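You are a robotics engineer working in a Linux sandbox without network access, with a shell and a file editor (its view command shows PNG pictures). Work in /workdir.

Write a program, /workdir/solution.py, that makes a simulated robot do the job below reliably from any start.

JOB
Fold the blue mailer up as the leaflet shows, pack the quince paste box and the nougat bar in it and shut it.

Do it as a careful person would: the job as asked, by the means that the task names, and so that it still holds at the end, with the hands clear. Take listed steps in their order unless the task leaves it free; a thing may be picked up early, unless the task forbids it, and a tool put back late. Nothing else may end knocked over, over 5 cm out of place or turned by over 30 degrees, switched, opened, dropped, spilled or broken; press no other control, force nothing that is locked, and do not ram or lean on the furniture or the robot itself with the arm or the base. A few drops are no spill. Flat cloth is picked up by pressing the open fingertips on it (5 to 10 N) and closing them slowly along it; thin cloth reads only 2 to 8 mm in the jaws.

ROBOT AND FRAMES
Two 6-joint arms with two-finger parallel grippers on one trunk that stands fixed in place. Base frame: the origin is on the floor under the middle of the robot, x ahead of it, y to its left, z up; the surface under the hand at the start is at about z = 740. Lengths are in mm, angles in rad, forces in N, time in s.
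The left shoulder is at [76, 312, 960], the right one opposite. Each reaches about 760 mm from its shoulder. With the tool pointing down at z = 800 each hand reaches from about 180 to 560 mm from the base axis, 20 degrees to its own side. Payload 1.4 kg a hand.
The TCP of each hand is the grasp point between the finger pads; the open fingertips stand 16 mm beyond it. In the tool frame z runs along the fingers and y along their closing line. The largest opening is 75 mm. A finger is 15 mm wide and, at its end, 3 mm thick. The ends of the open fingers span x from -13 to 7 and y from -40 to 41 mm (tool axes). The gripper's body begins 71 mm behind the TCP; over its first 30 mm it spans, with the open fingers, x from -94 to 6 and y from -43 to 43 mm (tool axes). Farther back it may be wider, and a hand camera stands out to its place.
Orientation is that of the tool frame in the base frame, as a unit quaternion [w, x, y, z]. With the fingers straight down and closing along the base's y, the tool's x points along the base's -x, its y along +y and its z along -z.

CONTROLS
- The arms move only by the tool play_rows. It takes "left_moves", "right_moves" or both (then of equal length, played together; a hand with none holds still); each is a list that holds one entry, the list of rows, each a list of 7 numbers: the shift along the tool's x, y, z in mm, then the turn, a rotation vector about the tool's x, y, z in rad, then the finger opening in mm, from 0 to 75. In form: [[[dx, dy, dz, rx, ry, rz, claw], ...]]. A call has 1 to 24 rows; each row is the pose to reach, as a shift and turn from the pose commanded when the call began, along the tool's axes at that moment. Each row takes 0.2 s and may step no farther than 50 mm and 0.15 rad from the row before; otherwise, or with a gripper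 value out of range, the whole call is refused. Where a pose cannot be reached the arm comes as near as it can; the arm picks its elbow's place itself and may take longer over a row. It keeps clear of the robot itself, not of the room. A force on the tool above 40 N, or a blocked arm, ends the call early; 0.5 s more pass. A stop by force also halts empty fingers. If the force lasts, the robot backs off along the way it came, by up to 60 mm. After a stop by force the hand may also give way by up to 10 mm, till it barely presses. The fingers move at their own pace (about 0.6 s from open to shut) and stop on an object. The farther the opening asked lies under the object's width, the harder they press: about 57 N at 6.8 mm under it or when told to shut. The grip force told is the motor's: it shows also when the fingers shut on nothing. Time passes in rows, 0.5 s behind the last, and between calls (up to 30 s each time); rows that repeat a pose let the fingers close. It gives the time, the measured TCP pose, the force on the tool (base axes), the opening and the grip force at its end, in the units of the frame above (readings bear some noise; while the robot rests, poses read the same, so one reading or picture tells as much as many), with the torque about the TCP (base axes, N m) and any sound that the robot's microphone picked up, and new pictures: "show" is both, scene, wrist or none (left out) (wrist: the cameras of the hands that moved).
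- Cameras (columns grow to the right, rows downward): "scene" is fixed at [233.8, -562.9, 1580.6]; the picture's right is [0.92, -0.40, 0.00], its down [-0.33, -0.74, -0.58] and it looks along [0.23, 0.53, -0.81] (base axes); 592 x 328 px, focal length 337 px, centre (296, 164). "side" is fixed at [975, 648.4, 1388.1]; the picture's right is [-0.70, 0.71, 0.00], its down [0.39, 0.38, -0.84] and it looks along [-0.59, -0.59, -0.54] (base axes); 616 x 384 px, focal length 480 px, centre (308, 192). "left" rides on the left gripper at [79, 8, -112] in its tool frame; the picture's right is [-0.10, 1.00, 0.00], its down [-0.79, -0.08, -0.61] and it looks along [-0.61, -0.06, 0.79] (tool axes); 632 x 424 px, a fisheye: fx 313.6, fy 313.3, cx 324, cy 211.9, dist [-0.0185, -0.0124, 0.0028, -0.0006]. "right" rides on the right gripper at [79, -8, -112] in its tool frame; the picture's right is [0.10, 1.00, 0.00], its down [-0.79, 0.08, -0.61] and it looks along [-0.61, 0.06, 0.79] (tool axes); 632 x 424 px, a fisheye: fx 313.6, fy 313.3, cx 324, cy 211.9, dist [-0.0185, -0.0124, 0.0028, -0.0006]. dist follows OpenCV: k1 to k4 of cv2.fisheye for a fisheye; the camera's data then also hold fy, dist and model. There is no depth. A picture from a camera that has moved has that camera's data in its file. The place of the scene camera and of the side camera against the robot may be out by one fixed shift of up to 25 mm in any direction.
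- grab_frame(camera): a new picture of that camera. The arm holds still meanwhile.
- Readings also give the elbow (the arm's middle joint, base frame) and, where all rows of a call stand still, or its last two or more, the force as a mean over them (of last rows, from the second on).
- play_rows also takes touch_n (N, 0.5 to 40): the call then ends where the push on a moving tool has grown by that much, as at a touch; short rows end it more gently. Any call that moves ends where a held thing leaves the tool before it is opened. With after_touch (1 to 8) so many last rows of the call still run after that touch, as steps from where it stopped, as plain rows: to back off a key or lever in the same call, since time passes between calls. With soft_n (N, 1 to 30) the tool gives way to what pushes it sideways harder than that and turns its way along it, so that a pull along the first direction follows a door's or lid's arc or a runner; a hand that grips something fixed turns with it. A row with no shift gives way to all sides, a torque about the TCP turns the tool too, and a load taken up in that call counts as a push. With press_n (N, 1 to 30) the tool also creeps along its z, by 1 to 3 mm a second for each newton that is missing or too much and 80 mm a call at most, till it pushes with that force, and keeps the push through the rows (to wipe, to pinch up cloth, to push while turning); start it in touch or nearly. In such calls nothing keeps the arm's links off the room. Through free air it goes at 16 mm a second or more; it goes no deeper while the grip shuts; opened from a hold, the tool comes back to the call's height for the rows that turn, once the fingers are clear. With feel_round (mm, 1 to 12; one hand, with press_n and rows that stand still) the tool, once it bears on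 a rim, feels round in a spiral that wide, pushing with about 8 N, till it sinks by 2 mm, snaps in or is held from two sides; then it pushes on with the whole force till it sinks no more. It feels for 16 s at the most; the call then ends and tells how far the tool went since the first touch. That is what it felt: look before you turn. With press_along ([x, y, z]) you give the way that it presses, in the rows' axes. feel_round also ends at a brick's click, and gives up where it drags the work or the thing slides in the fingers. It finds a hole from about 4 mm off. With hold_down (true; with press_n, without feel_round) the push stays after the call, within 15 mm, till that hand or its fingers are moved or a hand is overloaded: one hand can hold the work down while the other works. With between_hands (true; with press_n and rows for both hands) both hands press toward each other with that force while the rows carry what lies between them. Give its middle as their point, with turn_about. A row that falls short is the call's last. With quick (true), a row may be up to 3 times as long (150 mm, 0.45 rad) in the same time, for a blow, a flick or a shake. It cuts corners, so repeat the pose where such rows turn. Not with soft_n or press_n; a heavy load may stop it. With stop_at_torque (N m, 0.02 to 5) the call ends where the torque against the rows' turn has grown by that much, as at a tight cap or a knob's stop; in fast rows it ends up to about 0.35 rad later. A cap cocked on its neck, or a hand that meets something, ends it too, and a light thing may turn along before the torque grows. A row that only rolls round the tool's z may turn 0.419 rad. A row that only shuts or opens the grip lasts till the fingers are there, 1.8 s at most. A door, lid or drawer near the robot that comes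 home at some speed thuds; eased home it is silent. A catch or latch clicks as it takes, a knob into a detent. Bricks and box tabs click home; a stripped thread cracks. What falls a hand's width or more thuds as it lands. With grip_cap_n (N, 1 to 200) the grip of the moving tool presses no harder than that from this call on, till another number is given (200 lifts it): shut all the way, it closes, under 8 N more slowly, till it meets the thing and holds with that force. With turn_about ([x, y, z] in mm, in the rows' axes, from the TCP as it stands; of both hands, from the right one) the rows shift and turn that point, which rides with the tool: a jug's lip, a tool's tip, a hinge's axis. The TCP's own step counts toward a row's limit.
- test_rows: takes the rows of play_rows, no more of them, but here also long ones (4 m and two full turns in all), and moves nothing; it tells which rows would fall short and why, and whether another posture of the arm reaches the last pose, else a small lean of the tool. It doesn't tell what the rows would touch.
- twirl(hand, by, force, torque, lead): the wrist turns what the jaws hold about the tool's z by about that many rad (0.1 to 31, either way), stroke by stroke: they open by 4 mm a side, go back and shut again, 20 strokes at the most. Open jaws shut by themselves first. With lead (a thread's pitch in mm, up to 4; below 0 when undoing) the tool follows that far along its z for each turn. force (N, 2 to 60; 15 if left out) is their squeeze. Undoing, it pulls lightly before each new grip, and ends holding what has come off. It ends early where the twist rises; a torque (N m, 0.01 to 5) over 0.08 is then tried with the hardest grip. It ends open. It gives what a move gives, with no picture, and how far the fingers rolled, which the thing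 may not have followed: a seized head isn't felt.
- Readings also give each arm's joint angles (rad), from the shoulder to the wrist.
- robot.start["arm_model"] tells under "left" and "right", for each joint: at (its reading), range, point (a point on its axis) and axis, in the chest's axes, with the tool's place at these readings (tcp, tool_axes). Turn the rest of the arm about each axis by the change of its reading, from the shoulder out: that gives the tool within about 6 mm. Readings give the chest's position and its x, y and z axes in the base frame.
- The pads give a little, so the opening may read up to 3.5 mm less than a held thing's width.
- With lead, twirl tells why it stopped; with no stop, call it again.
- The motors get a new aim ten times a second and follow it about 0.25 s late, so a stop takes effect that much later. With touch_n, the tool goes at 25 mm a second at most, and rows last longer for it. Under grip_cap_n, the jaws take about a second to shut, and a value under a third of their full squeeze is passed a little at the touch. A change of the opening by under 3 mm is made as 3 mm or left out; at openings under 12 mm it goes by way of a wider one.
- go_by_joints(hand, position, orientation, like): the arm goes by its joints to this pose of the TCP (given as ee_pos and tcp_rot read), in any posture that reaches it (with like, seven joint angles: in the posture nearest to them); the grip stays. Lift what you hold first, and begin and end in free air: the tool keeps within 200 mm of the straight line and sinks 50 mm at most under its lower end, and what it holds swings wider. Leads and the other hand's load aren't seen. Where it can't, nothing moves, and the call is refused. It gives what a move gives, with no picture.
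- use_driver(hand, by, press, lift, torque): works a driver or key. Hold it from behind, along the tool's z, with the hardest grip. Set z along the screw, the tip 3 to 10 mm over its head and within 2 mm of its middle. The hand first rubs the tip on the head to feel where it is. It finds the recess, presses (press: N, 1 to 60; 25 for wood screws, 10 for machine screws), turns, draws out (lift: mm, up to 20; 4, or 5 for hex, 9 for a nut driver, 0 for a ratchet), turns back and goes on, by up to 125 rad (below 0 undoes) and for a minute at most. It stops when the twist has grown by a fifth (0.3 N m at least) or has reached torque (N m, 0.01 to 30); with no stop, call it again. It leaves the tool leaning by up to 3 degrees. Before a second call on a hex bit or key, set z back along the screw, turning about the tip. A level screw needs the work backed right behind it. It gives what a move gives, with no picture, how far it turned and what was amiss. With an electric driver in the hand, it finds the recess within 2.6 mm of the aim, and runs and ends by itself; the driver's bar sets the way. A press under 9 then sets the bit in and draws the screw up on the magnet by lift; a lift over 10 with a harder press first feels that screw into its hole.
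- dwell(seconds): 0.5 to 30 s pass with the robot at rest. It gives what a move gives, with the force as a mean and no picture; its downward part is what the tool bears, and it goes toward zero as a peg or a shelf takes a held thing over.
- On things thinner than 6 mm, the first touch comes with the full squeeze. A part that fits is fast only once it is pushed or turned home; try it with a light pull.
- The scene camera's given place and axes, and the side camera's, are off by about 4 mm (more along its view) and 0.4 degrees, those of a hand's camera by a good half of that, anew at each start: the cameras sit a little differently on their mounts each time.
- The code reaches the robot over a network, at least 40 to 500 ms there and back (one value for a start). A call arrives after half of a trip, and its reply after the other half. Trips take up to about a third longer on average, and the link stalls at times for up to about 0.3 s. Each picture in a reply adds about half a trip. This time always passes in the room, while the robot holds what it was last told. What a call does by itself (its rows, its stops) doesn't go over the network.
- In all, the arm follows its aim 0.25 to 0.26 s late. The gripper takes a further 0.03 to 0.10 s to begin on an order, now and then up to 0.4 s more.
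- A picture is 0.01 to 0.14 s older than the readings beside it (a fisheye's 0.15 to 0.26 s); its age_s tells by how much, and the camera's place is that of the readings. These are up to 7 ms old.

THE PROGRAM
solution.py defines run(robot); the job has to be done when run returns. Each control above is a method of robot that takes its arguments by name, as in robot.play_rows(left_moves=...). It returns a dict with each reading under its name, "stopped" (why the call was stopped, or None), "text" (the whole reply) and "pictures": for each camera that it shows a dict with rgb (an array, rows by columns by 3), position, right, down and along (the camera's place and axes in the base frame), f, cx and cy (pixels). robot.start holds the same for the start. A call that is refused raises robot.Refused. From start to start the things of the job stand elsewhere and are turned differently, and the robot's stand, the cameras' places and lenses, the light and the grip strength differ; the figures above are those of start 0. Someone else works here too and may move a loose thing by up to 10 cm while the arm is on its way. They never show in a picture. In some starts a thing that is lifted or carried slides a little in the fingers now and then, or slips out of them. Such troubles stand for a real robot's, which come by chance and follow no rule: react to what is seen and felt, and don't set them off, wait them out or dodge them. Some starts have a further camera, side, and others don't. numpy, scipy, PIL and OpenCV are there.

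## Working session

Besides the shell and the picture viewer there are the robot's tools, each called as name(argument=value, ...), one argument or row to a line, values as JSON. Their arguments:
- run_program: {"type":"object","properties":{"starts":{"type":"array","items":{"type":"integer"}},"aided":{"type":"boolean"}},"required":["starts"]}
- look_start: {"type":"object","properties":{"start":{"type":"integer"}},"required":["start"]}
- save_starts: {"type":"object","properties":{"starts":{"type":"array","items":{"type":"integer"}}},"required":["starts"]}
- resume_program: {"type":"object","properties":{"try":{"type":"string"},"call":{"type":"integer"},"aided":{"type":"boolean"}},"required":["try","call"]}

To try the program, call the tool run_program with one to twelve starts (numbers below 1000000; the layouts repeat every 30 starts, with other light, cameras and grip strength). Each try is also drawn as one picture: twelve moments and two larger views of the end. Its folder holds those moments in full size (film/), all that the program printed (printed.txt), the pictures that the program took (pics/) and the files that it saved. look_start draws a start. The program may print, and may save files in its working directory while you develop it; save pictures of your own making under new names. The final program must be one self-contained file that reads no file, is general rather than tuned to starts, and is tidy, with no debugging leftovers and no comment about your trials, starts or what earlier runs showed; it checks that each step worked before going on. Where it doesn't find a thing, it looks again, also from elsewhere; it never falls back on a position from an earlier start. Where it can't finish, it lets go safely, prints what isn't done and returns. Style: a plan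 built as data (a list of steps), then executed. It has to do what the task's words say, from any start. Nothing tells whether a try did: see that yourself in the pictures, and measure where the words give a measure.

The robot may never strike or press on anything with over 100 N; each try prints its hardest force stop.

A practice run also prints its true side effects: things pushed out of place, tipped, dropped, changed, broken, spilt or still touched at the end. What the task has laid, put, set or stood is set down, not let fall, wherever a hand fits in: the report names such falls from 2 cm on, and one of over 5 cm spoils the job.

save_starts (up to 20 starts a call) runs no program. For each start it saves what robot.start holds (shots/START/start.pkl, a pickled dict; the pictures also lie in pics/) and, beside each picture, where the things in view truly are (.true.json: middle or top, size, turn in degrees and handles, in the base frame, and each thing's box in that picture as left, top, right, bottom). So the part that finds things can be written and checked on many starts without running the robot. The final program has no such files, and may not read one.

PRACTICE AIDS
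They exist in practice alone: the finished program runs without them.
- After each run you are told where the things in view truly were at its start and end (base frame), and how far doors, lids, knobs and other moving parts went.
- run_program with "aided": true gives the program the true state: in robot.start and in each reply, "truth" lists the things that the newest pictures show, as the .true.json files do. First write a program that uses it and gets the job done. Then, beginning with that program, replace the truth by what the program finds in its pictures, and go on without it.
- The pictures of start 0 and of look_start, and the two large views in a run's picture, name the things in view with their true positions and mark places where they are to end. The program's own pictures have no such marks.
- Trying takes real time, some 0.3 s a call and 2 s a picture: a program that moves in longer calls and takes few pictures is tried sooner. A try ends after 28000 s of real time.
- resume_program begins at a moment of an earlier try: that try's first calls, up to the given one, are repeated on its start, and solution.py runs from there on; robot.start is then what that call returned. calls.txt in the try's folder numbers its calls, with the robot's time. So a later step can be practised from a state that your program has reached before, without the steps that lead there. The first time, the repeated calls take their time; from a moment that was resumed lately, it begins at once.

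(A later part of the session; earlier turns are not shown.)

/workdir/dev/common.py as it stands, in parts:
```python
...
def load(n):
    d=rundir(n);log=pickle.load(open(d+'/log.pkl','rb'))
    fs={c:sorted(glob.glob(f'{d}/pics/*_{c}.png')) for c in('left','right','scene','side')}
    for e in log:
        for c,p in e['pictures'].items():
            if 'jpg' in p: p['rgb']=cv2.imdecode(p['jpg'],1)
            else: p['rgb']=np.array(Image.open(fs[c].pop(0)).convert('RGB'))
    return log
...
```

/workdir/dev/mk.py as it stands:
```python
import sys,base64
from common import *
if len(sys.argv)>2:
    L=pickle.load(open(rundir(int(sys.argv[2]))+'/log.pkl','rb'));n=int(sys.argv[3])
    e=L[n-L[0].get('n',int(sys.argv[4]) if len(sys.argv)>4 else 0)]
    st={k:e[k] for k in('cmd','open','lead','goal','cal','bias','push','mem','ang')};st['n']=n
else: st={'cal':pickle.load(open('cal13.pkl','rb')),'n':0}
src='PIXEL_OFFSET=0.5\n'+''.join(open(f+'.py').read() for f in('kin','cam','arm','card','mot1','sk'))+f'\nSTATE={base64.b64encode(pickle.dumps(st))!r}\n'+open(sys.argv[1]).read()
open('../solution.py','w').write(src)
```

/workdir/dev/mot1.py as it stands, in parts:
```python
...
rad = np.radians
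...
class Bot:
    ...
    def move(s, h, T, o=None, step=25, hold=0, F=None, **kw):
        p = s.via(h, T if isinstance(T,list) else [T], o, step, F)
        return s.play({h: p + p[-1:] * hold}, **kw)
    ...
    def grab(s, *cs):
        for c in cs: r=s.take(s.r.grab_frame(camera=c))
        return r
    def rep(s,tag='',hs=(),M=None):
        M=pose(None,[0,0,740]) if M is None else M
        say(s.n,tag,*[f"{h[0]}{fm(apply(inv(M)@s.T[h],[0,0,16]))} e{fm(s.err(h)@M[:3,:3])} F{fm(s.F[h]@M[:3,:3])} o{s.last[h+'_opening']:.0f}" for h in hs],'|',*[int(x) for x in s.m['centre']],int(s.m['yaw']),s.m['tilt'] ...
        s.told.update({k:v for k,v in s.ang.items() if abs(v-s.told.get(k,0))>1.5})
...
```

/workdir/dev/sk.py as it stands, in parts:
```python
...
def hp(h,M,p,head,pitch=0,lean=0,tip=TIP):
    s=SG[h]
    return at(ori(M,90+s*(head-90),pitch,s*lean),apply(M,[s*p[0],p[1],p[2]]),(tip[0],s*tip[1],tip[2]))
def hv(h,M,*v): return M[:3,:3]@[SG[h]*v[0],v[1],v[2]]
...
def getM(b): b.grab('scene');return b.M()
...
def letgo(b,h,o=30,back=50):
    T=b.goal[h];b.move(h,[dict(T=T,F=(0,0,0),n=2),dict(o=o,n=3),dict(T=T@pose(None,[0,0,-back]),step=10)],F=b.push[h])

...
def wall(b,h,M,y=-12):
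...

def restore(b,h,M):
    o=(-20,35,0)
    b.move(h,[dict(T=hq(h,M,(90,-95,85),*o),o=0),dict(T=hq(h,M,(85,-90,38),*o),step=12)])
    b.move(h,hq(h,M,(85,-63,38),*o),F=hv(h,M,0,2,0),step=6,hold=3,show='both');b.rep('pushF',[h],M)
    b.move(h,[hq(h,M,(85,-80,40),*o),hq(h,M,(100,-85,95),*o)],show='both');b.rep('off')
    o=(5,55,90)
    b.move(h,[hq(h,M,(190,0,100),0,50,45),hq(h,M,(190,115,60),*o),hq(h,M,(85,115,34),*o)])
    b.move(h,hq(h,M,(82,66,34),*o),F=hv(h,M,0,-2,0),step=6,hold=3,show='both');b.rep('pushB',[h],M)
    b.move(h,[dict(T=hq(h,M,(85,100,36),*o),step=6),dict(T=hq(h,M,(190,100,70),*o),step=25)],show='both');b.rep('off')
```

```bash
cd /workdir/dev; cat geo.py; cat kin.py; cat arm.py; cat show.py
```

```text
from common import *
exec(open('/workdir/dev/card.py').read())
from scipy.spatial import cKDTree, ConvexHull
rad=np.radians;DOWN=np.diag([-1.0,1,-1])
def ori(M,head,pitch=0,lean=0): return M[:3,:3]@rz(rad(head))@rx(rad(lean))@ry(-rad(pitch))@DOWN
def at(R,p,tip=(0,0,16)): return pose(R,np.asarray(p,float)-R@np.asarray(tip,float))
MC=pose(rz(-np.pi/2),[420,0,740]);I4=pose()
def box(x0,x1,y0,y1,z0,z1): return np.array([[x,y,z] for x in(x0,x1) for y in(y0,y1) for z in(z0,z1)],float)
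def cyl(a,b,r,n=10):
    a=np.array(a,float);b=np.array(b,float);d=unit(b-a);u=unit(np.cross(d,[.3,.5,.8]));v=np.cross(d,u)
    return np.array([p+r*(np.cos(t)*u+np.sin(t)*v) for p in(a,b) for t in np.arange(n)*2*np.pi/n])
SEC=[(15.5,-4,3),(0,-22,6),(-20,-45,12),(-37,-70,17),(-48,-95,20),(-71,-95,20)]
def hand_parts(h,o):
    P=[]
    for s in(1,-1):
        for (z0,x0,t0),(z1,x1,t1) in zip(SEC,SEC[1:]):
            P.append((('f+' if s>0 else 'f-')+('tip' if z0>10 else ''),np.array([[x,s*(o/2+y),z] for z,xa,t in((z0,x0,t0),(z1,x1,t1)) for x in(xa,7) for y in(0,t)],float)))
    P+=[('body',box(-94,6,-43,43,-101,-71)),('motor',cyl([-44,0,-101],[-44,0,-200],33)),('cam',box(62,100,-25,25,-140,-98)),('stalk',cyl([-20,0,-130],[79,0,-130],8))]
    return P
def surf(V,step=4):
    H=ConvexHull(V,qhull_options='QJ');out=[]
    for t in H.simplices:
        a,b,c=V[t];n=int(max(np.linalg.norm(a-b),np.linalg.norm(a-c),np.linalg.norm(b-c))/step)+1
        i,j=np.meshgrid(np.arange(n+1),np.arange(n+1));k=i+j<=n
        out.append(a+np.outer(i[k]/n,b-a)+np.outer(j[k]/n,c-a))
    p=np.vstack(out);return p[np.unique(np.round(p/step*1.5),axis=0,return_index=True)[1]]
_c={}
def hand_pts(o):
    o=round(o)
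    if o not in _c:
        d={}
        for n,V in hand_parts('right',o): d.setdefault(n,[]).append(np.vstack([V,surf(V,2.5 if n[0]=='f' else 5)]))
        _c[o]={n:np.vstack(v) for n,v in d.items()}
    return _c[o]
def arm_parts(h,T):
    q,mg=ik(h,T);P,A,_=chain(h,q)
    return q,mg,[('upper',cyl(P[1],P[2],38)),('elbow',cyl(P[2]-A[2]*50,P[2]+A[2]*50,45)),('fore',cyl(P[2]+unit(np.cross(P[3]-P[2],A[2]))*45,P[3],33)),('w3',cyl(P[3]-A[3]*45,P[3]+A[3]*45,33)),('w4',cyl(P[4]-A[4]*75,P[4]+A[4]*30,31))]
def poly_dist(p,poly):
    poly=np.array(poly,float);a=poly;b=np.roll(poly,-1,0);d=b-a
    w=p[:,None,:2]-a;t=np.clip((w*d).sum(-1)/(d*d).sum(-1),0,1);e=np.linalg.norm(w-t[...,None]*d,axis=-1).min(1)
    ins=(((a[:,1]>p[:,1:2])!=(b[:,1]>p[:,1:2]))&(p[:,:1]<a[:,0]+d[:,0]*(p[:,1:2]-a[:,1])/np.where(d[:,1]==0,1e-9,d[:,1]))).sum(1)%2==1
    return np.where(ins,-e,e)
def check(hands,folds,M=MC,lim=6,tag=''):
    """hands: {h:(T in base frame,o)}"""
    PP=panel_poses(folds);s=tag;allp={}
    for h,(T,o) in hands.items():
        q,mg,ap=arm_parts(h,T);pts={n:apply(T,p) for n,p in hand_pts(o).items()};pts.update({n:surf(V,12) for n,V in ap})
        s+=f' {h[0].upper()} q{np.degrees(q).round().astype(int).tolist()} m{np.degrees(mg):.0f}'
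        for n,p in pts.items():
            if p[:,2].min()-740<lim*(1 if n[0]=='f' and n!='fore' else 3): s+=f' {n}/table:{p[:,2].min()-740:.0f}'
            if n!='upper':
                d=np.linalg.norm(np.maximum(0,np.maximum([-80,-400,800]-p,p-[160,400,860])),axis=1).min()
                if d<25: s+=f' {n}/PLATFORM:{d:.0f}'
            for k,(_,_,_,poly) in PANELS.items():
                l=apply(inv(M@PP[k]),p);near=abs(l[:,2]-1.5)<lim+1.5
                if near.any():
                    e=poly_dist(l[near],poly);d=np.hypot(np.maximum(e,0),np.maximum(abs(l[near,2]-1.5)-1.5,0))
                    if d.min()<lim: s+=f' {n}/{k}:'+(f'{d.min():.0f}' if d.min()>0 else f'X{-e[d==0].min():.0f}')
        d=cKDTree(np.vstack([pts['fore'],pts['w3'],pts['upper']])).query(pts['cam'])[0].min()
        if d<20: s+=f' cam/ARM:{d:.0f}'
        allp[h]=np.vstack([p[::3] for p in pts.values()])
    if len(allp)==2: s+=f' || {cKDTree(allp["left"]).query(allp["right"])[0].min():.0f}'
    print(s)
def draw(hands,folds,M=MC,views=((-90,0),(0,0),(-60,35)),size=330,span=520):
    PP=panel_poses(folds);tris=[]
    for k,(_,_,_,poly) in PANELS.items():
        V=apply(PP[k],[(x,y,1.5) for x,y in poly]);c=V.mean(0)
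        tris+=[(np.array([c,a,b]),(70,130,220) if k[-1] not in'eW' else (70,190,220)) for a,b in zip(V,np.roll(V,-1,0))]
    for h,(T,o) in hands.items():
        for n,V in [(n,apply(T,V)) for n,V in hand_parts(h,o)]+arm_parts(h,T)[2]:
            V=apply(inv(M),V);tris+=[(V[t],(200,90,80) if h=='right' else (90,180,90)) for t in ConvexHull(V,qhull_options='QJ').simplices]
    ims=[]
    for az,el in views:
        e=rz(rad(az))@ry(-rad(el));im=np.full((size,size,3),255,np.uint8);zb=np.full((size,size),-1e9)
        for t,col in tris:
            n=np.cross(t[1]-t[0],t[2]-t[0]);ln=np.linalg.norm(n)
            if ln<1e-6: continue
            p=(t-[0,0,110])@e;u=np.c_[p[:,1],-p[:,2]]*size/span+size/2
            A=np.c_[u,np.ones(3)];m=np.zeros((size,size),np.uint8);cv2.fillConvexPoly(m,np.round(u*16).astype(np.int32),1,shift=4);yy,xx=np.nonzero(m)
            z=np.clip(np.c_[xx,yy,xx*0+1]@np.linalg.lstsq(A,p[:,0],rcond=1e-4)[0],p[:,0].min(),p[:,0].max());k=z>zb[yy,xx]
            zb[yy[k],xx[k]]=z[k];im[yy[k],xx[k]]=np.array(col)*(.5+.5*abs(n@unit([.3,-.5,.8]))/ln)
        ims.append(im)
    return ims
SG={'right':1,'left':-1}
def hp(h,M,p,head,pitch=0,lean=0,tip=(7,0,15.5)):
    s=SG[h];return at(ori(M,90+s*(head-90),pitch,s*lean),apply(M,[s*p[0],p[1],p[2]]),(tip[0],s*tip[1],tip[2]))
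HB=np.vstack([V for n,V in hand_parts('right',8) if n[0]!='f']+[cyl([-44,0,-150],[-44,0,-151],33)])
def score(h,T):
    """joint margin deg, table clearance, platform clearance"""
    q,mg,ap=arm_parts(h,T);p=np.vstack([apply(T,HB),ap[3][1],ap[4][1]])
    return int(np.degrees(mg)),int(p[:,2].min()-740),int(np.linalg.norm(np.maximum(0,np.maximum([-80,-400,800]-p,p-[160,400,860])),axis=1).min())
def sc1(h,T): a,b,c=score(h,T);return min(a,b/1.2,c/1.5)
def hq(h,M,p,az,tilt,roll,tip=(1,0,15.5)):
    """hand leans by tilt toward azimuth az; roll 0: camera below"""
    s=SG[h];R=M[:3,:3]@rz(rad(90+s*(az+180-90)))@ry(-rad(tilt))@DOWN@rz(rad(s*roll))
    return at(R,apply(M,[s*p[0],p[1],p[2]]),(tip[0],s*tip[1],tip[2]))
_d={}
def clear(T,o,folds,M,skip=()):
    if o not in _d: _d[o]=np.vstack([p[::2] for p in hand_pts(o).values()])
    best=(40,'');PP=panel_poses(folds)
    for k,(_,_,_,poly) in PANELS.items():
        if k in skip: continue
        l=apply(inv(M@PP[k])@T,_d[o]);lo=np.min(poly,0)-best[0];hi=np.max(poly,0)+best[0]
        near=(abs(l[:,2]-1.5)<best[0]+1.5)&(l[:,:2]>lo).all(1)&(l[:,:2]<hi).all(1)
        if near.any(): best=min(best,(int(np.hypot(np.maximum(poly_dist(l[near],poly),0),np.maximum(abs(l[near,2]-1.5)-1.5,0)).min()),k))
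    return best
def swept(T,o,folds,M,k):
    """range of fold angles of panel k that the hand occupies"""
    _,pt,way,poly=PANELS[k];l=apply(inv(M@panel_poses({**folds,k:0})[k])@T,np.vstack(list(hand_pts(o).values())))-[*pt,1.5]
    w=np.array(way,float);u=l[:,:2]@w;r=np.hypot(u,l[:,2]);f=l[:,:2]+np.outer(r-u,w)+pt
    a=(np.degrees(np.arctan2(l[:,2],u))+120)%360-120;m=poly_dist(f,poly)<0
    return (int(a[m].min()),int(a[m].max())) if m.any() else None
import numpy as np
import cv2
from scipy.spatial.transform import Rotation as Rot
from scipy.optimize import least_squares
from scipy import ndimage

TABLE = 740.0
SIDE = {'left': 1.0, 'right': -1.0}
LIMITS = np.array([[-2.55, 2.55], [-1.535, 2.059], [0.035, 3.054], [-1.535, 1.535], [0.035, 3.106], [-2.059, 2.059]])
UPPER, FORE, FORE_BEND, WRIST = 264.0, np.hypot(245.0, 60.0), np.arctan2(60.0, 245.0), 74.0
TOOL = np.array([44.0, 0.0, 166.3])
TOOL_AXES = np.array([[0.0, 0, 1], [0, 1, 0], [-1, 0, 0]])


def rx(a):
    c, s = np.cos(a), np.sin(a)
    return np.array([[1, 0, 0], [0, c, -s], [0, s, c]])


def ry(a):
    c, s = np.cos(a), np.sin(a)
    return np.array([[c, 0, s], [0, 1, 0], [-s, 0, c]])


def rz(a):
    c, s = np.cos(a), np.sin(a)
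    return np.array([[c, -s, 0], [s, c, 0], [0, 0, 1]])


def unit(v):
    v = np.asarray(v, float)
    return v / np.linalg.norm(v)


def pose(R=None, p=(0, 0, 0)):
    T = np.eye(4)
    if R is not None:
        T[:3, :3] = R
    T[:3, 3] = p
    return T


def inv(T):
    return pose(T[:3, :3].T, -T[:3, :3].T @ T[:3, 3])


def apply(T, pts):
    return np.asarray(pts, float) @ T[:3, :3].T + T[:3, 3]


def rotvec(R):
    return Rot.from_matrix(R).as_rotvec()


def turn(v):
    return cv2.Rodrigues(np.asarray(v, float))[0]


def joints_of(hand, reading):
    """The six joint angles, in the right arm's sense for either arm."""
    q = np.array(reading, float)[[0, 1, 3, 4, 5, 6]]
    if hand == 'left':
        q[0], q[4], q[5] = -q[0], np.pi - q[4], -q[5]
    return q


def chain(hand, q):
    """Points on the six joint axes, the axes, and the pose of the tool."""
    p0 = np.array([60.0, 300.0 * SIDE[hand], 960.0])
    R0 = rz(q[0])
    p1 = p0 + R0[:, 0] * 20
    R1 = R0 @ ry(q[1])
    p2 = p1 + R1[:, 2] * UPPER
    R2 = R1 @ ry(q[2] - np.pi / 2)
    p3 = p2 + R2 @ [245.0, 0, 60.0]
    R3 = R2 @ ry(q[3])
    p4 = p3 + R3[:, 0] * WRIST
    R4 = R3 @ rz(np.pi / 2 - q[4])
    R = R4 @ rx(q[5]) @ TOOL_AXES
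    axes = np.array([R0[:, 2], R0[:, 1], R0[:, 1], R0[:, 1], -R3[:, 2], R4[:, 0]])
    return np.array([p0, p1, p2, p3, p4, p4]), axes, pose(R, p4 + R @ TOOL)


def fk(hand, q):
    return chain(hand, q)[2]


def ik(hand, T):
    """Elbow-up joint angles for a tool pose, and the margin (rad) to the nearest limit."""
    R = T[:3, :3]
    w = T[:3, 3] - R @ TOOL - [60.0, 300.0 * SIDE[hand], 960.0]
    q0 = np.arctan2(w[1], w[0])
    M = rz(-q0) @ R @ TOOL_AXES.T
    swing = np.arcsin(np.clip(M[1, 0], -1, 1))
    pitch = np.arctan2(-M[2, 0], M[0, 0])
    roll = np.arctan2(-M[1, 2], M[1, 1])
    r = np.hypot(w[0], w[1]) - 20 - WRIST * np.cos(pitch)
    z = w[2] + WRIST * np.sin(pitch)
    c = (r * r + z * z - UPPER ** 2 - FORE ** 2) / (2 * UPPER * FORE)
    bend = np.arccos(np.clip(c, -1, 1))
    q1 = np.arctan2(r, z) - np.arctan2(FORE * np.sin(bend), UPPER + FORE * np.cos(bend))
    q2 = bend + FORE_BEND
    q = np.array([q0, q1, q2, pitch - q1 - q2 + np.pi / 2, np.pi / 2 - swing, roll])
    margin = min((q - LIMITS[:, 0]).min(), (LIMITS[:, 1] - q).min(), bend - 0.1 if c < 1 else 0.9 - c)
    return q, margin


MOUNT = {'left': pose(Rot.from_matrix([[-0.0975, -0.7873, -0.6088], [0.9952, -0.0771, -0.0597], [0, -0.6117, 0.7911]]).as_matrix(), [79, 7.5, -112]),
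         'right': pose(Rot.from_matrix([[0.0975, -0.7873, -0.6088], [0.9952, 0.0771, 0.0597], [0, -0.6117, 0.7911]]).as_matrix(), [79, -7.5, -112])}
FRICTION = np.radians([0.33, 1.25, 0.8, 0.72, 0.6, 0.58])
BACKLASH = np.radians([0.125, 0.04, 0.01, 0.02, 0.075, 0.045])
FLEX = np.radians([0.0, 0.075, 0.05, 0.4, 0.85, 0.4])


def gravity_torque(points, axes, T):
    centres = np.array([(points[1] + points[2]) / 2, (points[2] + points[3]) / 2, (points[3] + points[4]) / 2,
                        *apply(T, [[-44, 0, -140], [-30, 0, -90]])])
    weights = 9.81e-3 * np.array([1.5, 1.0, 0.45, 0.4, 0.7])
    torque = np.zeros(6)
    for j in range(1, 6):
        lever = weights[j - 1:] @ (centres[j - 1:] - points[j])
        torque[j] = lever[0] * axes[j, 1] - lever[1] * axes[j, 0]
    return torque


def sag(hand, q, drive):
    """What the joints truly have beyond their readings, from weight and from play."""
    return FLEX * gravity_torque(*chain(hand, q)) - BACKLASH * drive


def true_pose(hand, q, error):
    """The tool's pose under the arm's errors: joint zeros (6), tilt (3) and shift (3) of its foot."""
    foot = np.array([60.0, 300.0 * SIDE[hand], 900.0])
    R = turn(error[6:9])
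    return pose(R, foot - R @ foot + error[9:12]) @ fk(hand, q + error[:6])
# show.py run cols scale [cam[:from-to]]... [crop=l,t,r,b]  -> prints out.txt with -p
from common import *
a=[x for x in sys.argv[1:] if x!='-p'];n=int(a[0])
if '-p' in sys.argv: print(open(rundir(n)+'/out.txt').read())
if len(a)>1:
    L=load(n);L=[dict(pictures={})]*L[0].get('n',0)+L;ims=[];crop=None
    for sp in a[3:]:
        if sp.startswith('crop='): crop=list(map(int,sp[5:].split(','))) if sp[5:] else None;continue
        c,_,r=sp.partition(':');idx=[]
        for part in (r or f'1-{len(L)}').split(','):
            lo,_,hi=part.partition('-');idx+=range(int(lo),min(len(L),int(hi or lo)+1))
        for i in idx:
            if c in L[i]['pictures']:
                im=L[i]['pictures'][c]['rgb']
                if c in SIDE: im=im[::-1,::-1]
                if crop: im=im[crop[1]:crop[3],crop[0]:crop[2]]
                im=cv2.resize(im,None,fx=float(a[2]),fy=float(a[2]),interpolation=cv2.INTER_CUBIC if float(a[2])>1 else cv2.INTER_AREA)
                im=((im/255.)**.7*255).astype(np.uint8)
                cv2.putText(im,f'{i}{c[:2]}',(2,14),0,.5,(255,0,0),2);ims.append(im)
    tile(ims,int(a[1]))
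```

```bash
cd /workdir/dev; cat common.py; cat cam.py; cat e14.py; ls ../runs; cat ../runs/032*/out.txt | head -60; cat ../shots/13/pics/*scene.true.json | head -150
```

```text
import sys,glob,json,pickle,os
from PIL import Image
PIXEL_OFFSET=0.5
for f in ('kin','cam','arm'): exec(open(f'/workdir/dev/{f}.py').read())
np.set_printoptions(precision=2,suppress=True,linewidth=170)
TP=json.load(open('/workdir/dev/true_pose.json'))
def truepose(s): x,y,a=TP[s%30];return pose(rz(a),[x,y,740.0])
def rundir(n): return sorted(glob.glob('/workdir/runs/*'))[n] if n<0 else glob.glob(f'/workdir/runs/{n:03d}_*')[0]
def load(n):
    d=rundir(n);log=pickle.load(open(d+'/log.pkl','rb'))
    fs={c:sorted(glob.glob(f'{d}/pics/*_{c}.png')) for c in('left','right','scene','side')}
    for e in log:
        for c,p in e['pictures'].items():
            if 'jpg' in p: p['rgb']=cv2.imdecode(p['jpg'],1)
            else: p['rgb']=np.array(Image.open(fs[c].pop(0)).convert('RGB'))
    return log
def rect(v,M,z=3,x0=-250,x1=250,y0=-140,y1=310,k=2):
    X,Y=np.meshgrid(np.arange(x0*k,x1*k)/k,np.arange(y1*k,y0*k,-1)/k)
    uv=v.project(apply(M,np.stack([X,Y,X*0+z],-1))).astype(np.float32)
    return cv2.remap(v.rgb,uv[...,0],uv[...,1],cv2.INTER_CUBIC)
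def tile(ims,cols,out='/workdir/dev/m.png',scale=1):
    h=max(i.shape[0] for i in ims);w=max(i.shape[1] for i in ims)
    W=np.zeros((h*((len(ims)+cols-1)//cols),w*cols,3),np.uint8)
    for i,im in enumerate(ims): W[i//cols*h:i//cols*h+im.shape[0],i%cols*w:i%cols*w+im.shape[1]]=im
    if scale!=1: W=cv2.resize(W,None,fx=scale,fy=scale,interpolation=cv2.INTER_AREA if scale<1 else cv2.INTER_CUBIC)
    Image.fromarray(W).save(out)


class View:
    """A picture with its lens and the pose of its camera."""

    def __init__(self, pic, T=None):
        self.rgb = np.asarray(pic['rgb'], np.uint8)
        self.given = pose(Rot.from_matrix(np.array([pic['right'], pic['down'], pic['along']]).T).as_matrix(), pic['position'])
        self.T = self.given if T is None else T
        self.f = np.array([pic['f'], pic.get('fy', pic['f'])], float)
        self.c = np.array([pic['cx'], pic['cy']], float) - PIXEL_OFFSET
        self.dist = np.array(pic['dist'], float) if pic.get('model') == 'fisheye' else None

    def bent(self, a):
        k, a2 = self.dist, a * a
        return a * (1 + a2 * (k[0] + a2 * (k[1] + a2 * (k[2] + a2 * k[3]))))

    def project(self, pts, T=None):
        p = apply(inv(self.T if T is None else T), pts)
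        if self.dist is None:
            return p[..., :2] / np.maximum(p[..., 2:], 1e-3) * self.f + self.c
        r = np.maximum(np.linalg.norm(p[..., :2], axis=-1, keepdims=True), 1e-9)
        return p[..., :2] / r * self.bent(np.minimum(np.arctan2(r, p[..., 2:]), 1.6)) * self.f + self.c

    def rays(self, uv):
        d = (np.asarray(uv, float) - self.c) / self.f
        r = np.maximum(np.linalg.norm(d, axis=-1, keepdims=True), 1e-9)
        if self.dist is None:
            a = np.arctan(r)
        else:
            grid = np.linspace(0, 1.6, 400)
            a = np.interp(r, self.bent(grid), grid)
        return np.concatenate([d / r * np.sin(a), np.cos(a)], -1) @ self.T[:3, :3].T

    def on_level(self, uv, z):
        d = self.rays(uv)
        return self.T[:3, 3] + d * ((z - self.T[2, 3]) / np.minimum(d[..., 2:], -1e-6))
def exp(b):
    restore(b,'right',getM(b));wall(b,'right',getM(b))
003_start0
004_start13
005_start13
006_start13
007_start13
008_start13
009_start13
010_start13
011_start13
012_start13
013_start13
014_start13
015_start13
016_start13
017_start13
018_start13
019_start13
020_start13
021_start13
022_start13
023_start13
024_start13
025_start13
026_start13
027_start13
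028_start13
029_start13
030_start13
031_start13
032_start13
136 pushF r(82,-63,40) e(-2,0,2) F(1,-3,1) o0 | 416 12 741 -92 0 lfe-2 lI20 F92 rfe77 B68 rI18 L-2 rbe82 rW5
137 off | 416 12 741 -92 0 F83
LIMIT [-3.  88.5 13.8 90.6 35.7 -7. ]
139 pushB r(85,66,31) e(3,-1,-2) F(1,5,-1) o0 | 414 12 741 -93 0 B83 L-4 rW10
140 off | 413 12 741 -93 0 B80 L-2 rW6
143 under r(210,-12,4) e(1,-4,-1) F(1,0,0) o0 | 413 12 741 -93 0
144 psi20 r(198,-12,39) e(-1,-4,2) F(2,1,-1) o0 | 413 12 741 -93 0 rO9 rI29 rT5
145 psi45 r(165,-12,67) e(1,-4,2) F(2,0,0) o0 | 413 12 741 -93 0 rO34 rI34 rT8
146 psi70 r(126,-8,77) e(0,1,4) F(2,0,-2) o0 | 413 12 741 -93 0 F78 rfe83 rO68 rI25 rT5 rbe84
147 psi88 r(102,-9,79) e(-1,0,1) F(2,-1,1) o0 | 413 12 741 -93 0 rfe89 rO88 rI23 rbe89
148 T r(97,-8,79) e(1,0,1) F(3,-1,2) o0 | 413 12 741 -93 0 rfe95 rO91 rbe95
149 T r(93,-8,79) e(2,0,2) F(6,-1,4) o0 | 413 12 741 -93 0 rfe106 rO94 rT7 rbe109
150 T r(89,-9,77) e(2,-1,3) F(6,-3,7) o0 | 413 12 741 -93 0 rfe118 B78 rI30 rT14 rbe122
151 T r(84,-8,75) e(0,0,6) F(5,-4,10) o0 | 413 12 741 -93 0 F75 rfe136 B76 rO99 rI33 rT20 rbe140
153 rel r(81,-8,76) e(-1,0,3) F(3,-2,4) o0 | 413 12 741 -93 0 F62 rfe122 B61 rO103 rI25 rT12 rbe121
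154 rel r(83,-8,74) e(11,0,-1) F(4,-1,4) o10 | 413 12 741 -93 0 rfe129 rO105 rT14 rbe128
155 rel r(85,-9,70) e(15,-1,-3) F(4,0,4) o35 | 413 12 741 -93 0 rfe142 B59 rO109 rI28 rT16 rbe140
156 t78 r(86,-9,69) e(7,0,0) F(1,-1,3) o55 | 413 12 741 -93 0 F60 rfe144 rI34
157 t95 r(82,-8,57) e(3,0,1) F(1,-1,5) o59 | 413 12 741 -93 0 rfe147 B57 rO111 rI43 rT37 rbe143
158 t115 r(70,-7,50) e(-11,1,8) F(1,-1,4) o52 | 413 12 741 -93 0 F58 rT48 rbe146
159 t135 r(65,-4,45) e(-19,5,12) F(0,-1,4) o42 | 413 12 741 -93 0 rfe152 rO113 rT58 rbe150
160 t155 r(69,-3,43) e(-21,6,18) F(0,-4,8) o29 | 414 12 741 -93 0 F54 rfe163 B53 rO116 rI39 rT79 rbe162
161 t168 r(76,-2,46) e(-18,6,22) F(2,-5,12) o19 | 414 12 741 -93 0 F61 rfe172 rO109 rI-24 rT147 rbe170
162 click r(76,-2,46) e(-19,6,22) F(2,-5,12) o19 | 414 12 741 -93 0
165 off | 413 12 741 -93 0 F66 rfe102 B59 rO67 rI3 rT87 rbe101
{"time_s": 0.0, "things": [{"name": "blue mailer", "centre": [440.0, -37.0, 741.0], "size": [196.0, 118.0, 3.0], "yaw": -93.0, "tilt": 0, "foot_top_z": [740.0, 743.0], "box": [253, 164, 316, 235]}, {"name": "quince paste box", "centre": [431.0, 290.0, 749.0], "size": [100.0, 55.0, 19.0], "yaw": 40.0, "tilt": 0, "foot_top_z": [740.0, 759.0], "box": [230, 98, 263, 128]}, {"name": "blue mailer inside", "top": [444.0, -37.0, 743.0], "size": [152.0, 91.0], "yaw": -93.0}, {"name": "nougat bar", "centre": [467.0, -312.0, 748.0], "size": [120.0, 40.0, 17.0], "yaw": 39.0, "tilt": 0, "foot_top_z": [740.0, 757.0], "box": [312, 261, 352, 315]}, {"name": "blue mailer left front ear", "centre": [357.0, 89.0, 741.0], "handles": [[362.0, 110.0, 741.0]], "moves": "turns", "axis": [1.0, -0.05, 0.0], "pivot": [354.0, 63.0, 741.0], "now": -0.0, "shut_open": [90.0, 0.0], "box": [230, 160, 252, 179]}, {"name": "blue mailer left wall top",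 "centre": [449.0, 128.0, 741.0], "moves": "turns", "axis": [1.0, -0.05, 0.0], "pivot": [449.0, 124.0, 741.0], "now": 0.0, "shut_open": [90.0, 0.0], "box": [249, 146, 286, 156]}, {"name": "blue mailer left outer wall", "centre": [447.0, 93.0, 741.0], "moves": "turns", "axis": [1.0, -0.05, 0.0], "pivot": [445.0, 61.0, 741.0], "now": -0.0, "shut_open": [90.0, 0.0], "box": [248, 147, 294, 173]}, {"name": "blue mailer left inner wall", "centre": [451.0, 162.0, 741.0], "handles": [[452.0, 185.0, 741.0]], "moves": "turns", "axis": [1.0, -0.05, 0.0], "pivot": [449.0, 131.0, 741.0], "now": 0.0, "shut_open": [90.0, 0.0], "box": [245, 131, 286, 155]}, {"name": "blue mailer front wall", "centre": [350.0, -32.0, 741.0], "moves": "turns", "axis": [0.05, 1.0, 0.0], "pivot": [381.0, -34.0, 741.0], "now": 0.0, "shut_open": [90.0, 0.0], "box": [231, 174, 270, 240]}, {"name": "blue mailer left back ear", "centre": [535.0, 79.0, 741.0], "handles": [[533.0, 100.0, 741.0]], "moves": "turns", "axis": [1.0, -0.05, 0.0], "pivot": [536.0, 53.0, 741.0], "now": 0.0, "shut_open": [90.0, 0.0], "box": [290, 147, 315, 164]}, {"name": "blue mailer right front ear", "centre": [344.0, -153.0, 741.0], "handles": [[347.0, -174.0, 741.0]], "moves": "turns", "axis": [-1.0, 0.05, 0.0], "pivot": [343.0, -127.0, 741.0], "now": -0.0, "shut_open": [90.0, 0.0], "box": [247, 234, 274, 258]}, {"name": "blue mailer back wall", "centre": [530.0, -42.0, 741.0], "moves": "turns", "axis": [-0.05, -1.0, 0.0], "pivot": [499.0, -40.0, 741.0], "now": -0.0, "shut_open": [90.0, 0.0], "box": [294, 159, 339, 221]}, {"name": "blue mailer right outer wall", "centre": [433.0, -167.0, 741.0], "moves": "turns", "axis": [-1.0, 0.05, 0.0], "pivot": [434.0, -135.0, 741.0], "now": -0.0, "shut_open": [90.0, 0.0], "box": [271, 222, 324, 257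]}, {"name": "blue mailer left lid wing", "centre": [626.0, 63.0, 741.0], "handles": [[639.0, 85.0, 741.0]], "moves": "turns", "axis": [1.0, -0.05, 0.0], "pivot": [622.0, 40.0, 741.0], "now": 0.0, "shut_open": [90.0, 0.0], "box": [317, 141, 351, 161]}, {"name": "blue mailer right inner wall", "centre": [429.0, -236.0, 741.0], "handles": [[427.0, -259.0, 741.0]], "moves": "turns", "axis": [-1.0, 0.05, 0.0], "pivot": [430.0, -205.0, 741.0], "now": 0.0, "shut_open": [90.0, 0.0], "box": [279, 247, 331, 283]}, {"name": "blue mailer right wall top", "centre": [431.0, -201.0, 741.0], "moves": "turns", "axis": [-1.0, 0.05, 0.0], "pivot": [431.0, -198.0, 741.0], "now": 0.0, "shut_open": [90.0, 0.0], "box": [279, 244, 324, 259]}]}
```

View /workdir/dev/leaf.png

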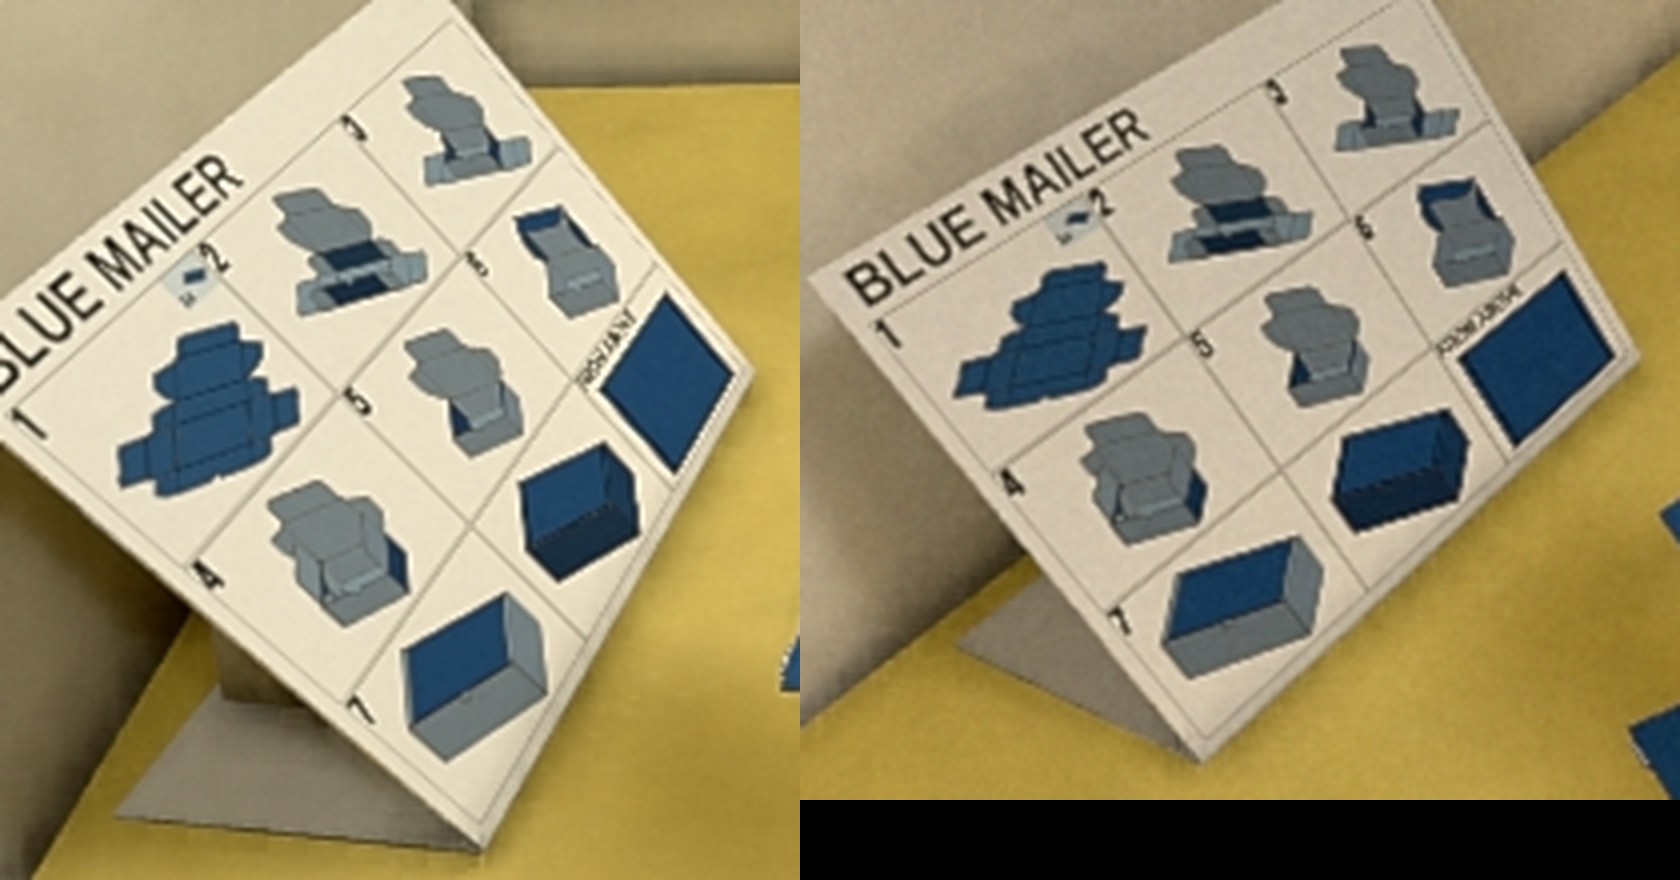

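```bash
cd /workdir; ls runs/029*; cat runs/029*/out.txt; cat runs/031*/out.txt | head -30; python3 - <<'E'
import pickle
L=pickle.load(open('/workdir/runs/029_start13/log.pkl','rb'))
print(L[-1]['text'][:1500])
E
```

```text
calls.txt
film
film.png
log.pkl
out.txt
pics
printed.txt
solution.py
137 under r(210,-13,4) e(1,-5,-1) F(2,0,1) o0 | 416 12 741 -92 0 lfe-2 lI20 F75 rfe77 B68 rI19 L-2 rbe82 rW5
138 psi20 r(200,-12,41) e(-1,-4,3) F(1,1,-2) o0 | 416 12 741 -92 0 rO11 rI27 rT5
139 psi45 r(177,-13,79) e(0,-5,1) F(1,2,-1) o0 | 416 12 741 -92 0 rO30 rI31 rT7
140 psi70 r(138,-12,106) e(0,-4,3) F(2,0,-2) o0 | 416 12 741 -92 0 rO55
141 psi95 r(88,-11,111) e(-3,-3,2) F(2,-2,1) o0 | 416 12 741 -92 0 rfe87 rO81 rI33 rbe86
142 t35 r(74,-11,103) e(-6,-2,2) F(3,-1,2) o20 | 416 12 741 -92 0 rfe90 rO90 rI39 rT10 rbe90
143 t50 r(77,-9,93) e(-9,-1,4) F(-1,-1,2) o52 | 416 12 741 -92 0 rfe92 rI48 rT13 rbe92
144 t75 r(72,-11,75) e(-7,-2,4) F(1,-1,4) o56 | 416 12 741 -92 0 rfe90 rI68 rbe90
145 t95 r(75,-11,55) e(-4,-3,0) F(0,0,2) o59 | 416 12 741 -92 0 rO88 rI93 rbe88
146 t115 r(74,-10,49) e(-7,-1,7) F(1,-2,6) o52 | 416 12 741 -92 0 rfe92 rO91 rI102 rT10 rbe96
STOP 147 stopped in row 4 (right hand): the held thing left the tool; the commanded pose is now the
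right_elbow: [180.1, -220.1, [354, 471, 465, 323, 308]
104 carry l(-42,-60,34) e(-3,-1,-3) F(-1,-2,0) o2 | 419 10 743 -91 0 lfe-6 lI20 F90 rfe-6 rI18 rW10
108 hold l(-59,-3,4) e(-2,-1,-1) F(0,1,16) o0 | 418 10 741 -91 0 F86
109 hold l(-62,-5,2) e(-3,-3,-3) F(0,0,23) o0 | 418 10 741 -91 0
110 behind r(144,-95,18) e(3,-10,-8) F(0,-1,1) o0 | 418 10 741 -91 0
111 fe r(140,-45,27) e(0,0,-1) F(0,-3,1) o0 | 418 10 741 -91 0 F94 rfe21
112 fe r(129,-26,29) e(0,1,1) F(0,-2,1) o0 | 418 10 741 -91 0 rfe49
113 fe r(101,-34,27) e(3,-1,-2) F(1,-1,1) o0 | 418 10 741 -91 0 F88 rfe87
114 fe r(90,-31,29) e(1,2,1) F(2,0,1) o0 | 418 10 741 -91 0 F80 rfe109
115 fe r(84,-29,30) e(1,4,2) F(2,-1,0) o0 | 418 10 741 -91 0 rfe117
116 fe r(79,-29,29) e(1,4,1) F(1,-1,0) o0 | 418 10 741 -91 0 F78 rfe124
118 off | 418 10 741 -91 0 rfe73
122 under r(211,-14,3) e(1,-6,-2) F(1,1,-1) o0 | 418 10 741 -91 0
123 psi20 r(201,-13,40) e(0,-5,3) F(1,1,-2) o0 | 418 10 741 -91 0 rO10 rI28 rT5
124 psi45 r(177,-13,78) e(0,-5,1) F(2,1,-2) o0 | 418 10 741 -91 0 rO29 rI32 rT8
125 psi70 r(138,-11,106) e(0,-3,2) F(1,0,-1) o0 | 418 10 741 -91 0 F76 rfe78 rO54
126 psi95 r(90,-8,110) e(0,0,0) F(2,-2,0) o0 | 418 10 741 -91 0 rfe87 rO80
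127 T r(79,-9,94) e(-14,-1,9) F(1,0,3) o0 | 418 10 741 -91 0 rfe91 rO91 rI36 rT10
128 T r(70,-10,88) e(-17,-1,8) F(2,-2,3) o0 | 418 10 741 -91 0 rfe107 rO94 rI43 rT13
129 T r(67,-10,82) e(-17,-2,7) F(1,-2,4) o0 | 418 10 741 -91 0 rI54 rT16
130 T r(76,-14,66) e(-8,-5,-3) F(-1,1,4) o0 | 418 10 741 -91 0 rfe87 rO83 rI100
131 T r(77,-13,66) e(-5,-5,-1) F(1,-1,7) o0 | 418 10 741 -91 0 rI102 rT13
133 rel r(80,-10,110) e(-2,-2,4) F(0,-1,0) o0 | 418 10 741 -91 0 rfe76 rO50 rI63 rT4
134 t35 r(77,-13,100) e(-2,-5,-1) F(0,0,1) o20 | 418 10 741 -91 0
135 t50 r(84,-17,86) e(-2,-8,-4) F(0,0,1) o52 | 418 10 741 -91 0 rfe73 rO41 rI61
136 t75 r(83,-14,67) e(3,-6,-5) F(0,-1,2) o56 | 418 10 741 -91 0 F81 rO36 rI59
137 t95 r(84,-19,46) e(5,-11,-9) F(0,0,0) o59 | 418 10 741 -91 0 rO32 rI56
138 t115 r(84,-15,37) e(3,-7,-6) F(1,-1,0) o52 | 418 10 741 -91 0 rO35
139 t135 r(86,-13,29) e(2,-5,-4) F(1,-2,1) o42 | 418 10 741 -91 0 rfe77 rO38
140 t155 r(90,-13,23) e(-1,-4,-2) F(1,-1,0) o28 | 419 10 741 -91 0 rfe80
141 t168 r(95,-11,23) e(1,-2,-1) F(1,-1,1) o17 | 419 10 741 -91 0
t: 409.3
left_ee_pos: [416.5, 75.7, 758.4]
left_tcp_rot: [0.187, 0.689, 0.668, -0.21]
left_contact_force: [-1.9, 1.4, 5.7]
left_ft_torque: [0.0, -0.02, -0.01]
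left_opening: 0.0
left_finger_force: 38.9
left_joint angles: [0.443, 0.717, 0.0, 1.806, 0.391, 1.044, -1.098]
left_elbow: [235.1, 217.0, 1159.0]
right_ee_pos: [402.6, -72.2, 795.4]
right_tcp_rot: [0.231, 0.071, 0.968, 0.069]
right_contact_force: [-1.5, -0.3, 2.5]
right_ft_torque: [0.12, -0.01, 0.06]
right_opening: 42.8
right_finger_force: 3.1
right_joint angles: [0.586, 0.489, 0.0, 2.039, 0.155, 1.738, 0.693]
right_elbow: [180.1, -220.1, 1193.1]
right joints allow a turn about the tool's z of: [1.396, -2.793]
chest position: [0.0, 0.0, 960.1]
chest axes: [[1.0, 0.0, 0.0002], [0.0, 1.0, 0.0], [-0.0002, 0.0, 1.0]]
stopped in row 4 (right hand): the held thing left the tool; the commanded pose is now the measured one
```

```bash
cd /workdir; awk '/^def wall/,/^STATE/' runs/029*/solution.py | cut -c1-220 | head -20
```

```text
def wall(b,h,M,y=-12):
    def P(x,z,lean,o=0,pitch=28): return dict(T=hp(h,M,(x,y,z),90,pitch,lean,(4,o/2+1.5,15.5)),o=o)
    def A(psi,lean,r=108): return dict(P(98.3+r*np.cos(rad(psi)),1.5+r*np.sin(rad(psi)),lean,0,np.interp(psi,[0,60],[15,28])),F=hv(h,M,-np.sin(rad(psi)),0,np.cos(rad(psi)))*.7)
    def C(t,lean,o,r=45): return dict(P(94-r*np.sin(rad(t)),66+r*np.cos(rad(t)),lean,o),F=hv(h,M,-np.cos(rad(t)),0,-np.sin(rad(t)))*1.5*[t<100,t<100,1])
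    b.move(h,[P(245,70,54,0,15),P(240,25,54,0,15),dict(P(232,10,54,0,15),step=4)],hold=1,grip_cap_n=200)
    b.move(h,P(208,6,54,0,15),step=4,hold=1,show='wrist');b.rep('under',[h],M)
    for psi,l in((20,52),(45,42),(70,30),(95,20)):
        b.move(h,[A(psi-12,l+3),A(psi,l)],step=8,show='both');b.rep(f'psi{psi}',[h],M)
    for t,l,o in((35,15,20),(50,15,52),(75,15,56),(95,15,58),(115,12,52),(135,8,42),(155,4,28),(168,0,17)):
        b.move(h,dict(C(t,l,o),n=3),step=5,hold=1,show='both');b.rep(f't{t}',[h],M)
    b.move(h,[dict(T=hp(h,M,(95,y,22),90,28,0,(4,0,15.5)),o=0,n=5)],grip_cap_n=20,hold=3,show='both');b.rep('click',[h],M)
    letgo(b,h,40,70);b.grab('scene',h);b.rep('off')

STATE=b'gASVSQkAAAAAAAB9lCiMA2NtZJR9lCiMBGxlZnSUjBZudW1weS5fY29yZS5tdWx0aWFycmF5lIwMX3JlY29uc3RydWN0lJOUjAVudW1weZSMB25kYXJyYXmUk5RLAIWUQwFilIeUUpQoSwFLBEsEhpRoB4wFZHR5cGWUk5SMAmY4lImIh5RSlChLA4wBPJROTk5K/////0r/////SwB0
```

```bash
cd /workdir/dev; python3 - <<'E'
s=open('sk.py').read()
a=s.index('def wall(');b=s.index('def restore')
s=s[:a]+'''def wall(b,h,M,y=-8,PI=25):
    def P(x,z,lean,o=0,pitch=PI,**k): return dict(T=hp(h,M,(x,y,z),90,pitch,lean,(4,o/2+1.5,15.5)),o=o,**k)
    def A(psi,lean,r=108): return dict(P(98.3+r*np.cos(rad(psi)),1.5+r*np.sin(rad(psi)),lean,0,np.interp(psi,[0,60],[15,PI])),F=hv(h,M,-np.sin(rad(psi)),0,np.cos(rad(psi)))*.7)
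    b.move(h,[P(245,70,54,0,15),P(240,25,54,0,15),dict(P(232,10,54,0,15),step=4)],hold=1,grip_cap_n=200)
    b.move(h,P(208,6,54,0,15),step=4,hold=1,show='wrist');b.rep('under',[h],M)
    b.move(h,[A(psi,l) for psi,l in((8,54),(20,52),(33,45),(45,42),(58,33),(70,30),(83,23),(95,20))],step=8,show='both');b.rep(f'up',[h],M)
    for x,z,l,o,F in((76,105,12,15,(-1,0,-.5)),(66,92,8,38,(-.5,0,-1.5)),(66,75,4,36,(0,0,-2)),(67,55,0,32,(0,0,-2.5)),(70,40,0,29,(0,0,-2.5)),(74,28,0,25,(0,0,-2.5))):
        b.move(h,P(x,z,l,o,F=hv(h,M,*F),n=3),step=5,hold=1,show='both');b.rep('roll',[h],M)
    b.move(h,[dict(T=hp(h,M,(94.8,y,28),90,PI,0,(4,0,15.5)),o=0,n=5)],F=(0,0,-3),grip_cap_n=10,hold=3,show='both');b.rep('pinch',[h],M)

'''+s[b:]
open('sk.py','w').write(s)
E
cat > e14.py <<'E'
def exp(b):
    h='right';M=getM(b);wall(b,h,M)
    b.move(h,dict(o=0,n=3),F=(0,0,-3),grip_cap_n=200,hold=3,show='both');b.rep('hard',[h],M)
    b.move(h,dict(o=0,n=3),F=(0,0,-15),hold=3,show='both');b.rep('down15',[h],M)
    for c in(15,10,7):
        b.move(h,dict(o=0,n=3),F=(0,0,-20),grip_cap_n=c,hold=3,show='both');b.rep(f'cap{c}',[h],M)
    b.move(h,dict(o=0,n=3),F=(0,0,-2),hold=3,show='both');b.rep('ease',[h],M)
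    letgo(b,h,40,80);b.grab('scene',h);b.rep('off')
E
python3 mk.py e14.py 32 140
```

```text
(no output)
```

resume_program(
  try="032_start13",
  call=140,
  aided=true,
)

```text
start 13: the program ran to its end; ended at 440 s after 21 calls; force stops 0; side effects: pk box is still touched; picture: runs/033_start13/film.png
truly, at the start (base frame, mm): blue mailer middle [440.0, -37.0, 741.0], turned -93.0 degrees; quince paste box middle [431.0, 290.0, 749.0], turned 40.0 degrees; blue mailer inside top [444.0, -37.0, 743.0], turned -93.0 degrees; nougat bar middle [467.0, -312.0, 748.0], turned 39.0 degrees; blue mailer left front ear middle [357.0, 89.0, 741.0], turned to -0.0 degrees (shut 90.0, open 0.0); blue mailer left wall top middle [449.0, 128.0, 741.0], turned to 0.0 degrees (shut 90.0, open 0.0); blue mailer left outer wall middle [447.0, 93.0, 741.0], turned to -0.0 degrees (shut 90.0, open 0.0); blue mailer left inner wall middle [451.0, 162.0, 741.0], turned to 0.0 degrees (shut 90.0, open 0.0); blue mailer front wall middle [350.0, -32.0, 741.0], turned to 0.0 degrees (shut 90.0, open 0.0); blue mailer left back ear middle [535.0, 79.0, 741.0], turned to 0.0 degrees (shut 90.0, open 0.0); blue mailer right front ear middle [344.0, -153.0, 741.0], turned to -0.0 degrees (shut 90.0, open 0.0); blue mailer back wall middle [530.0, -42.0, 741.0], turned to -0.0 degrees (shut 90.0, open 0.0); blue mailer right outer wall middle [433.0, -167.0, 741.0], turned to -0.0 degrees (shut 90.0, open 0.0); blue mailer left lid wing middle [626.0, 63.0, 741.0], turned to 0.0 degrees (shut 90.0, open 0.0); blue mailer right inner wall middle [429.0, -236.0, 741.0], turned to 0.0 degrees (shut 90.0, open 0.0); blue mailer right wall top middle [431.0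, -201.0, 741.0], turned to 0.0 degrees (shut 90.0, open 0.0)
truly, at the end (base frame, mm): blue mailer middle [415.0, 7.0, 741.0], turned -92.0 degrees; quince paste box middle [436.0, 299.0, 749.0], turned 42.0 degrees; blue mailer inside top [419.0, 7.0, 743.0], turned -92.0 degrees; nougat bar middle [467.0, -312.0, 748.0], turned 39.0 degrees; blue mailer left outer wall middle [419.0, 137.0, 742.0], turned to 0.4 degrees (shut 90.0, open 0.0); blue mailer right inner wall middle [411.0, -108.0, 816.0], turned to 64.0 degrees (shut 90.0, open 0.0); blue mailer right front ear middle [373.0, -91.0, 776.0], turned to 78.5 degrees (shut 90.0, open 0.0); blue mailer left front ear middle [354.0, 131.0, 771.0], turned to -1.7 degrees (shut 90.0, open 0.0); blue mailer left back ear middle [484.0, 126.0, 771.0], turned to -1.4 degrees (shut 90.0, open 0.0); blue mailer front wall middle [351.0, 9.0, 772.0], turned to 79.9 degrees (shut 90.0, open 0.0); blue mailer back wall middle [480.0, 5.0, 773.0], turned to 79.9 degrees (shut 90.0, open 0.0); blue mailer right wall top middle [411.0, -132.0, 793.0], turned to 27.2 degrees (shut 90.0, open 0.0); blue mailer left wall top middle [420.0, 172.0, 742.0], turned to 0.7 degrees (shut 90.0, open 0.0); blue mailer right outer wall middle [411.0, -111.0, 766.0], turned to 50.2 degrees (shut 90.0, open 0.0); blue mailer right back ear middle [451.0, -92.0, 776.0], turned to 82.3 degrees (shut 90.0, open 0.0); blue mailer left inner wall middle [421.0, 204.0, 753.0], turned to 20.3 degrees (shut 90.0, open 0.0)
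truly, parts that move: blue mailer left front ear turns from 90 (shut) to 0 (open) degrees: -0 at the start, -1.7 to -0 on the way, -1.7 at the end; blue mailer left wall top turns from 90 (shut) to 0 (open) degrees: 0 at the start, 0 to 0.7 on the way, 0.7 at the end; blue mailer left outer wall turns from 90 (shut) to 0 (open) degrees: -0 at the start, -0 to 0.5 on the way, 0.4 at the end; blue mailer left inner wall turns from 90 (shut) to 0 (open) degrees: 0 at the start, 0 to 20.3 on the way, 20.3 at the end; blue mailer front wall turns from 90 (shut) to 0 (open) degrees: 0 at the start, 0 to 92.4 on the way, 79.9 at the end; blue mailer left back ear turns from 90 (shut) to 0 (open) degrees: 0 at the start, -1.4 to 0 on the way, -1.4 at the end; blue mailer right front ear turns from 90 (shut) to 0 (open) degrees: -0 at the start, -0 to 90.5 on the way, 78.5 at the end; blue mailer back wall turns from 90 (shut) to 0 (open) degrees: -0 at the start, -0 to 83.1 on the way, 79.9 at the end
```

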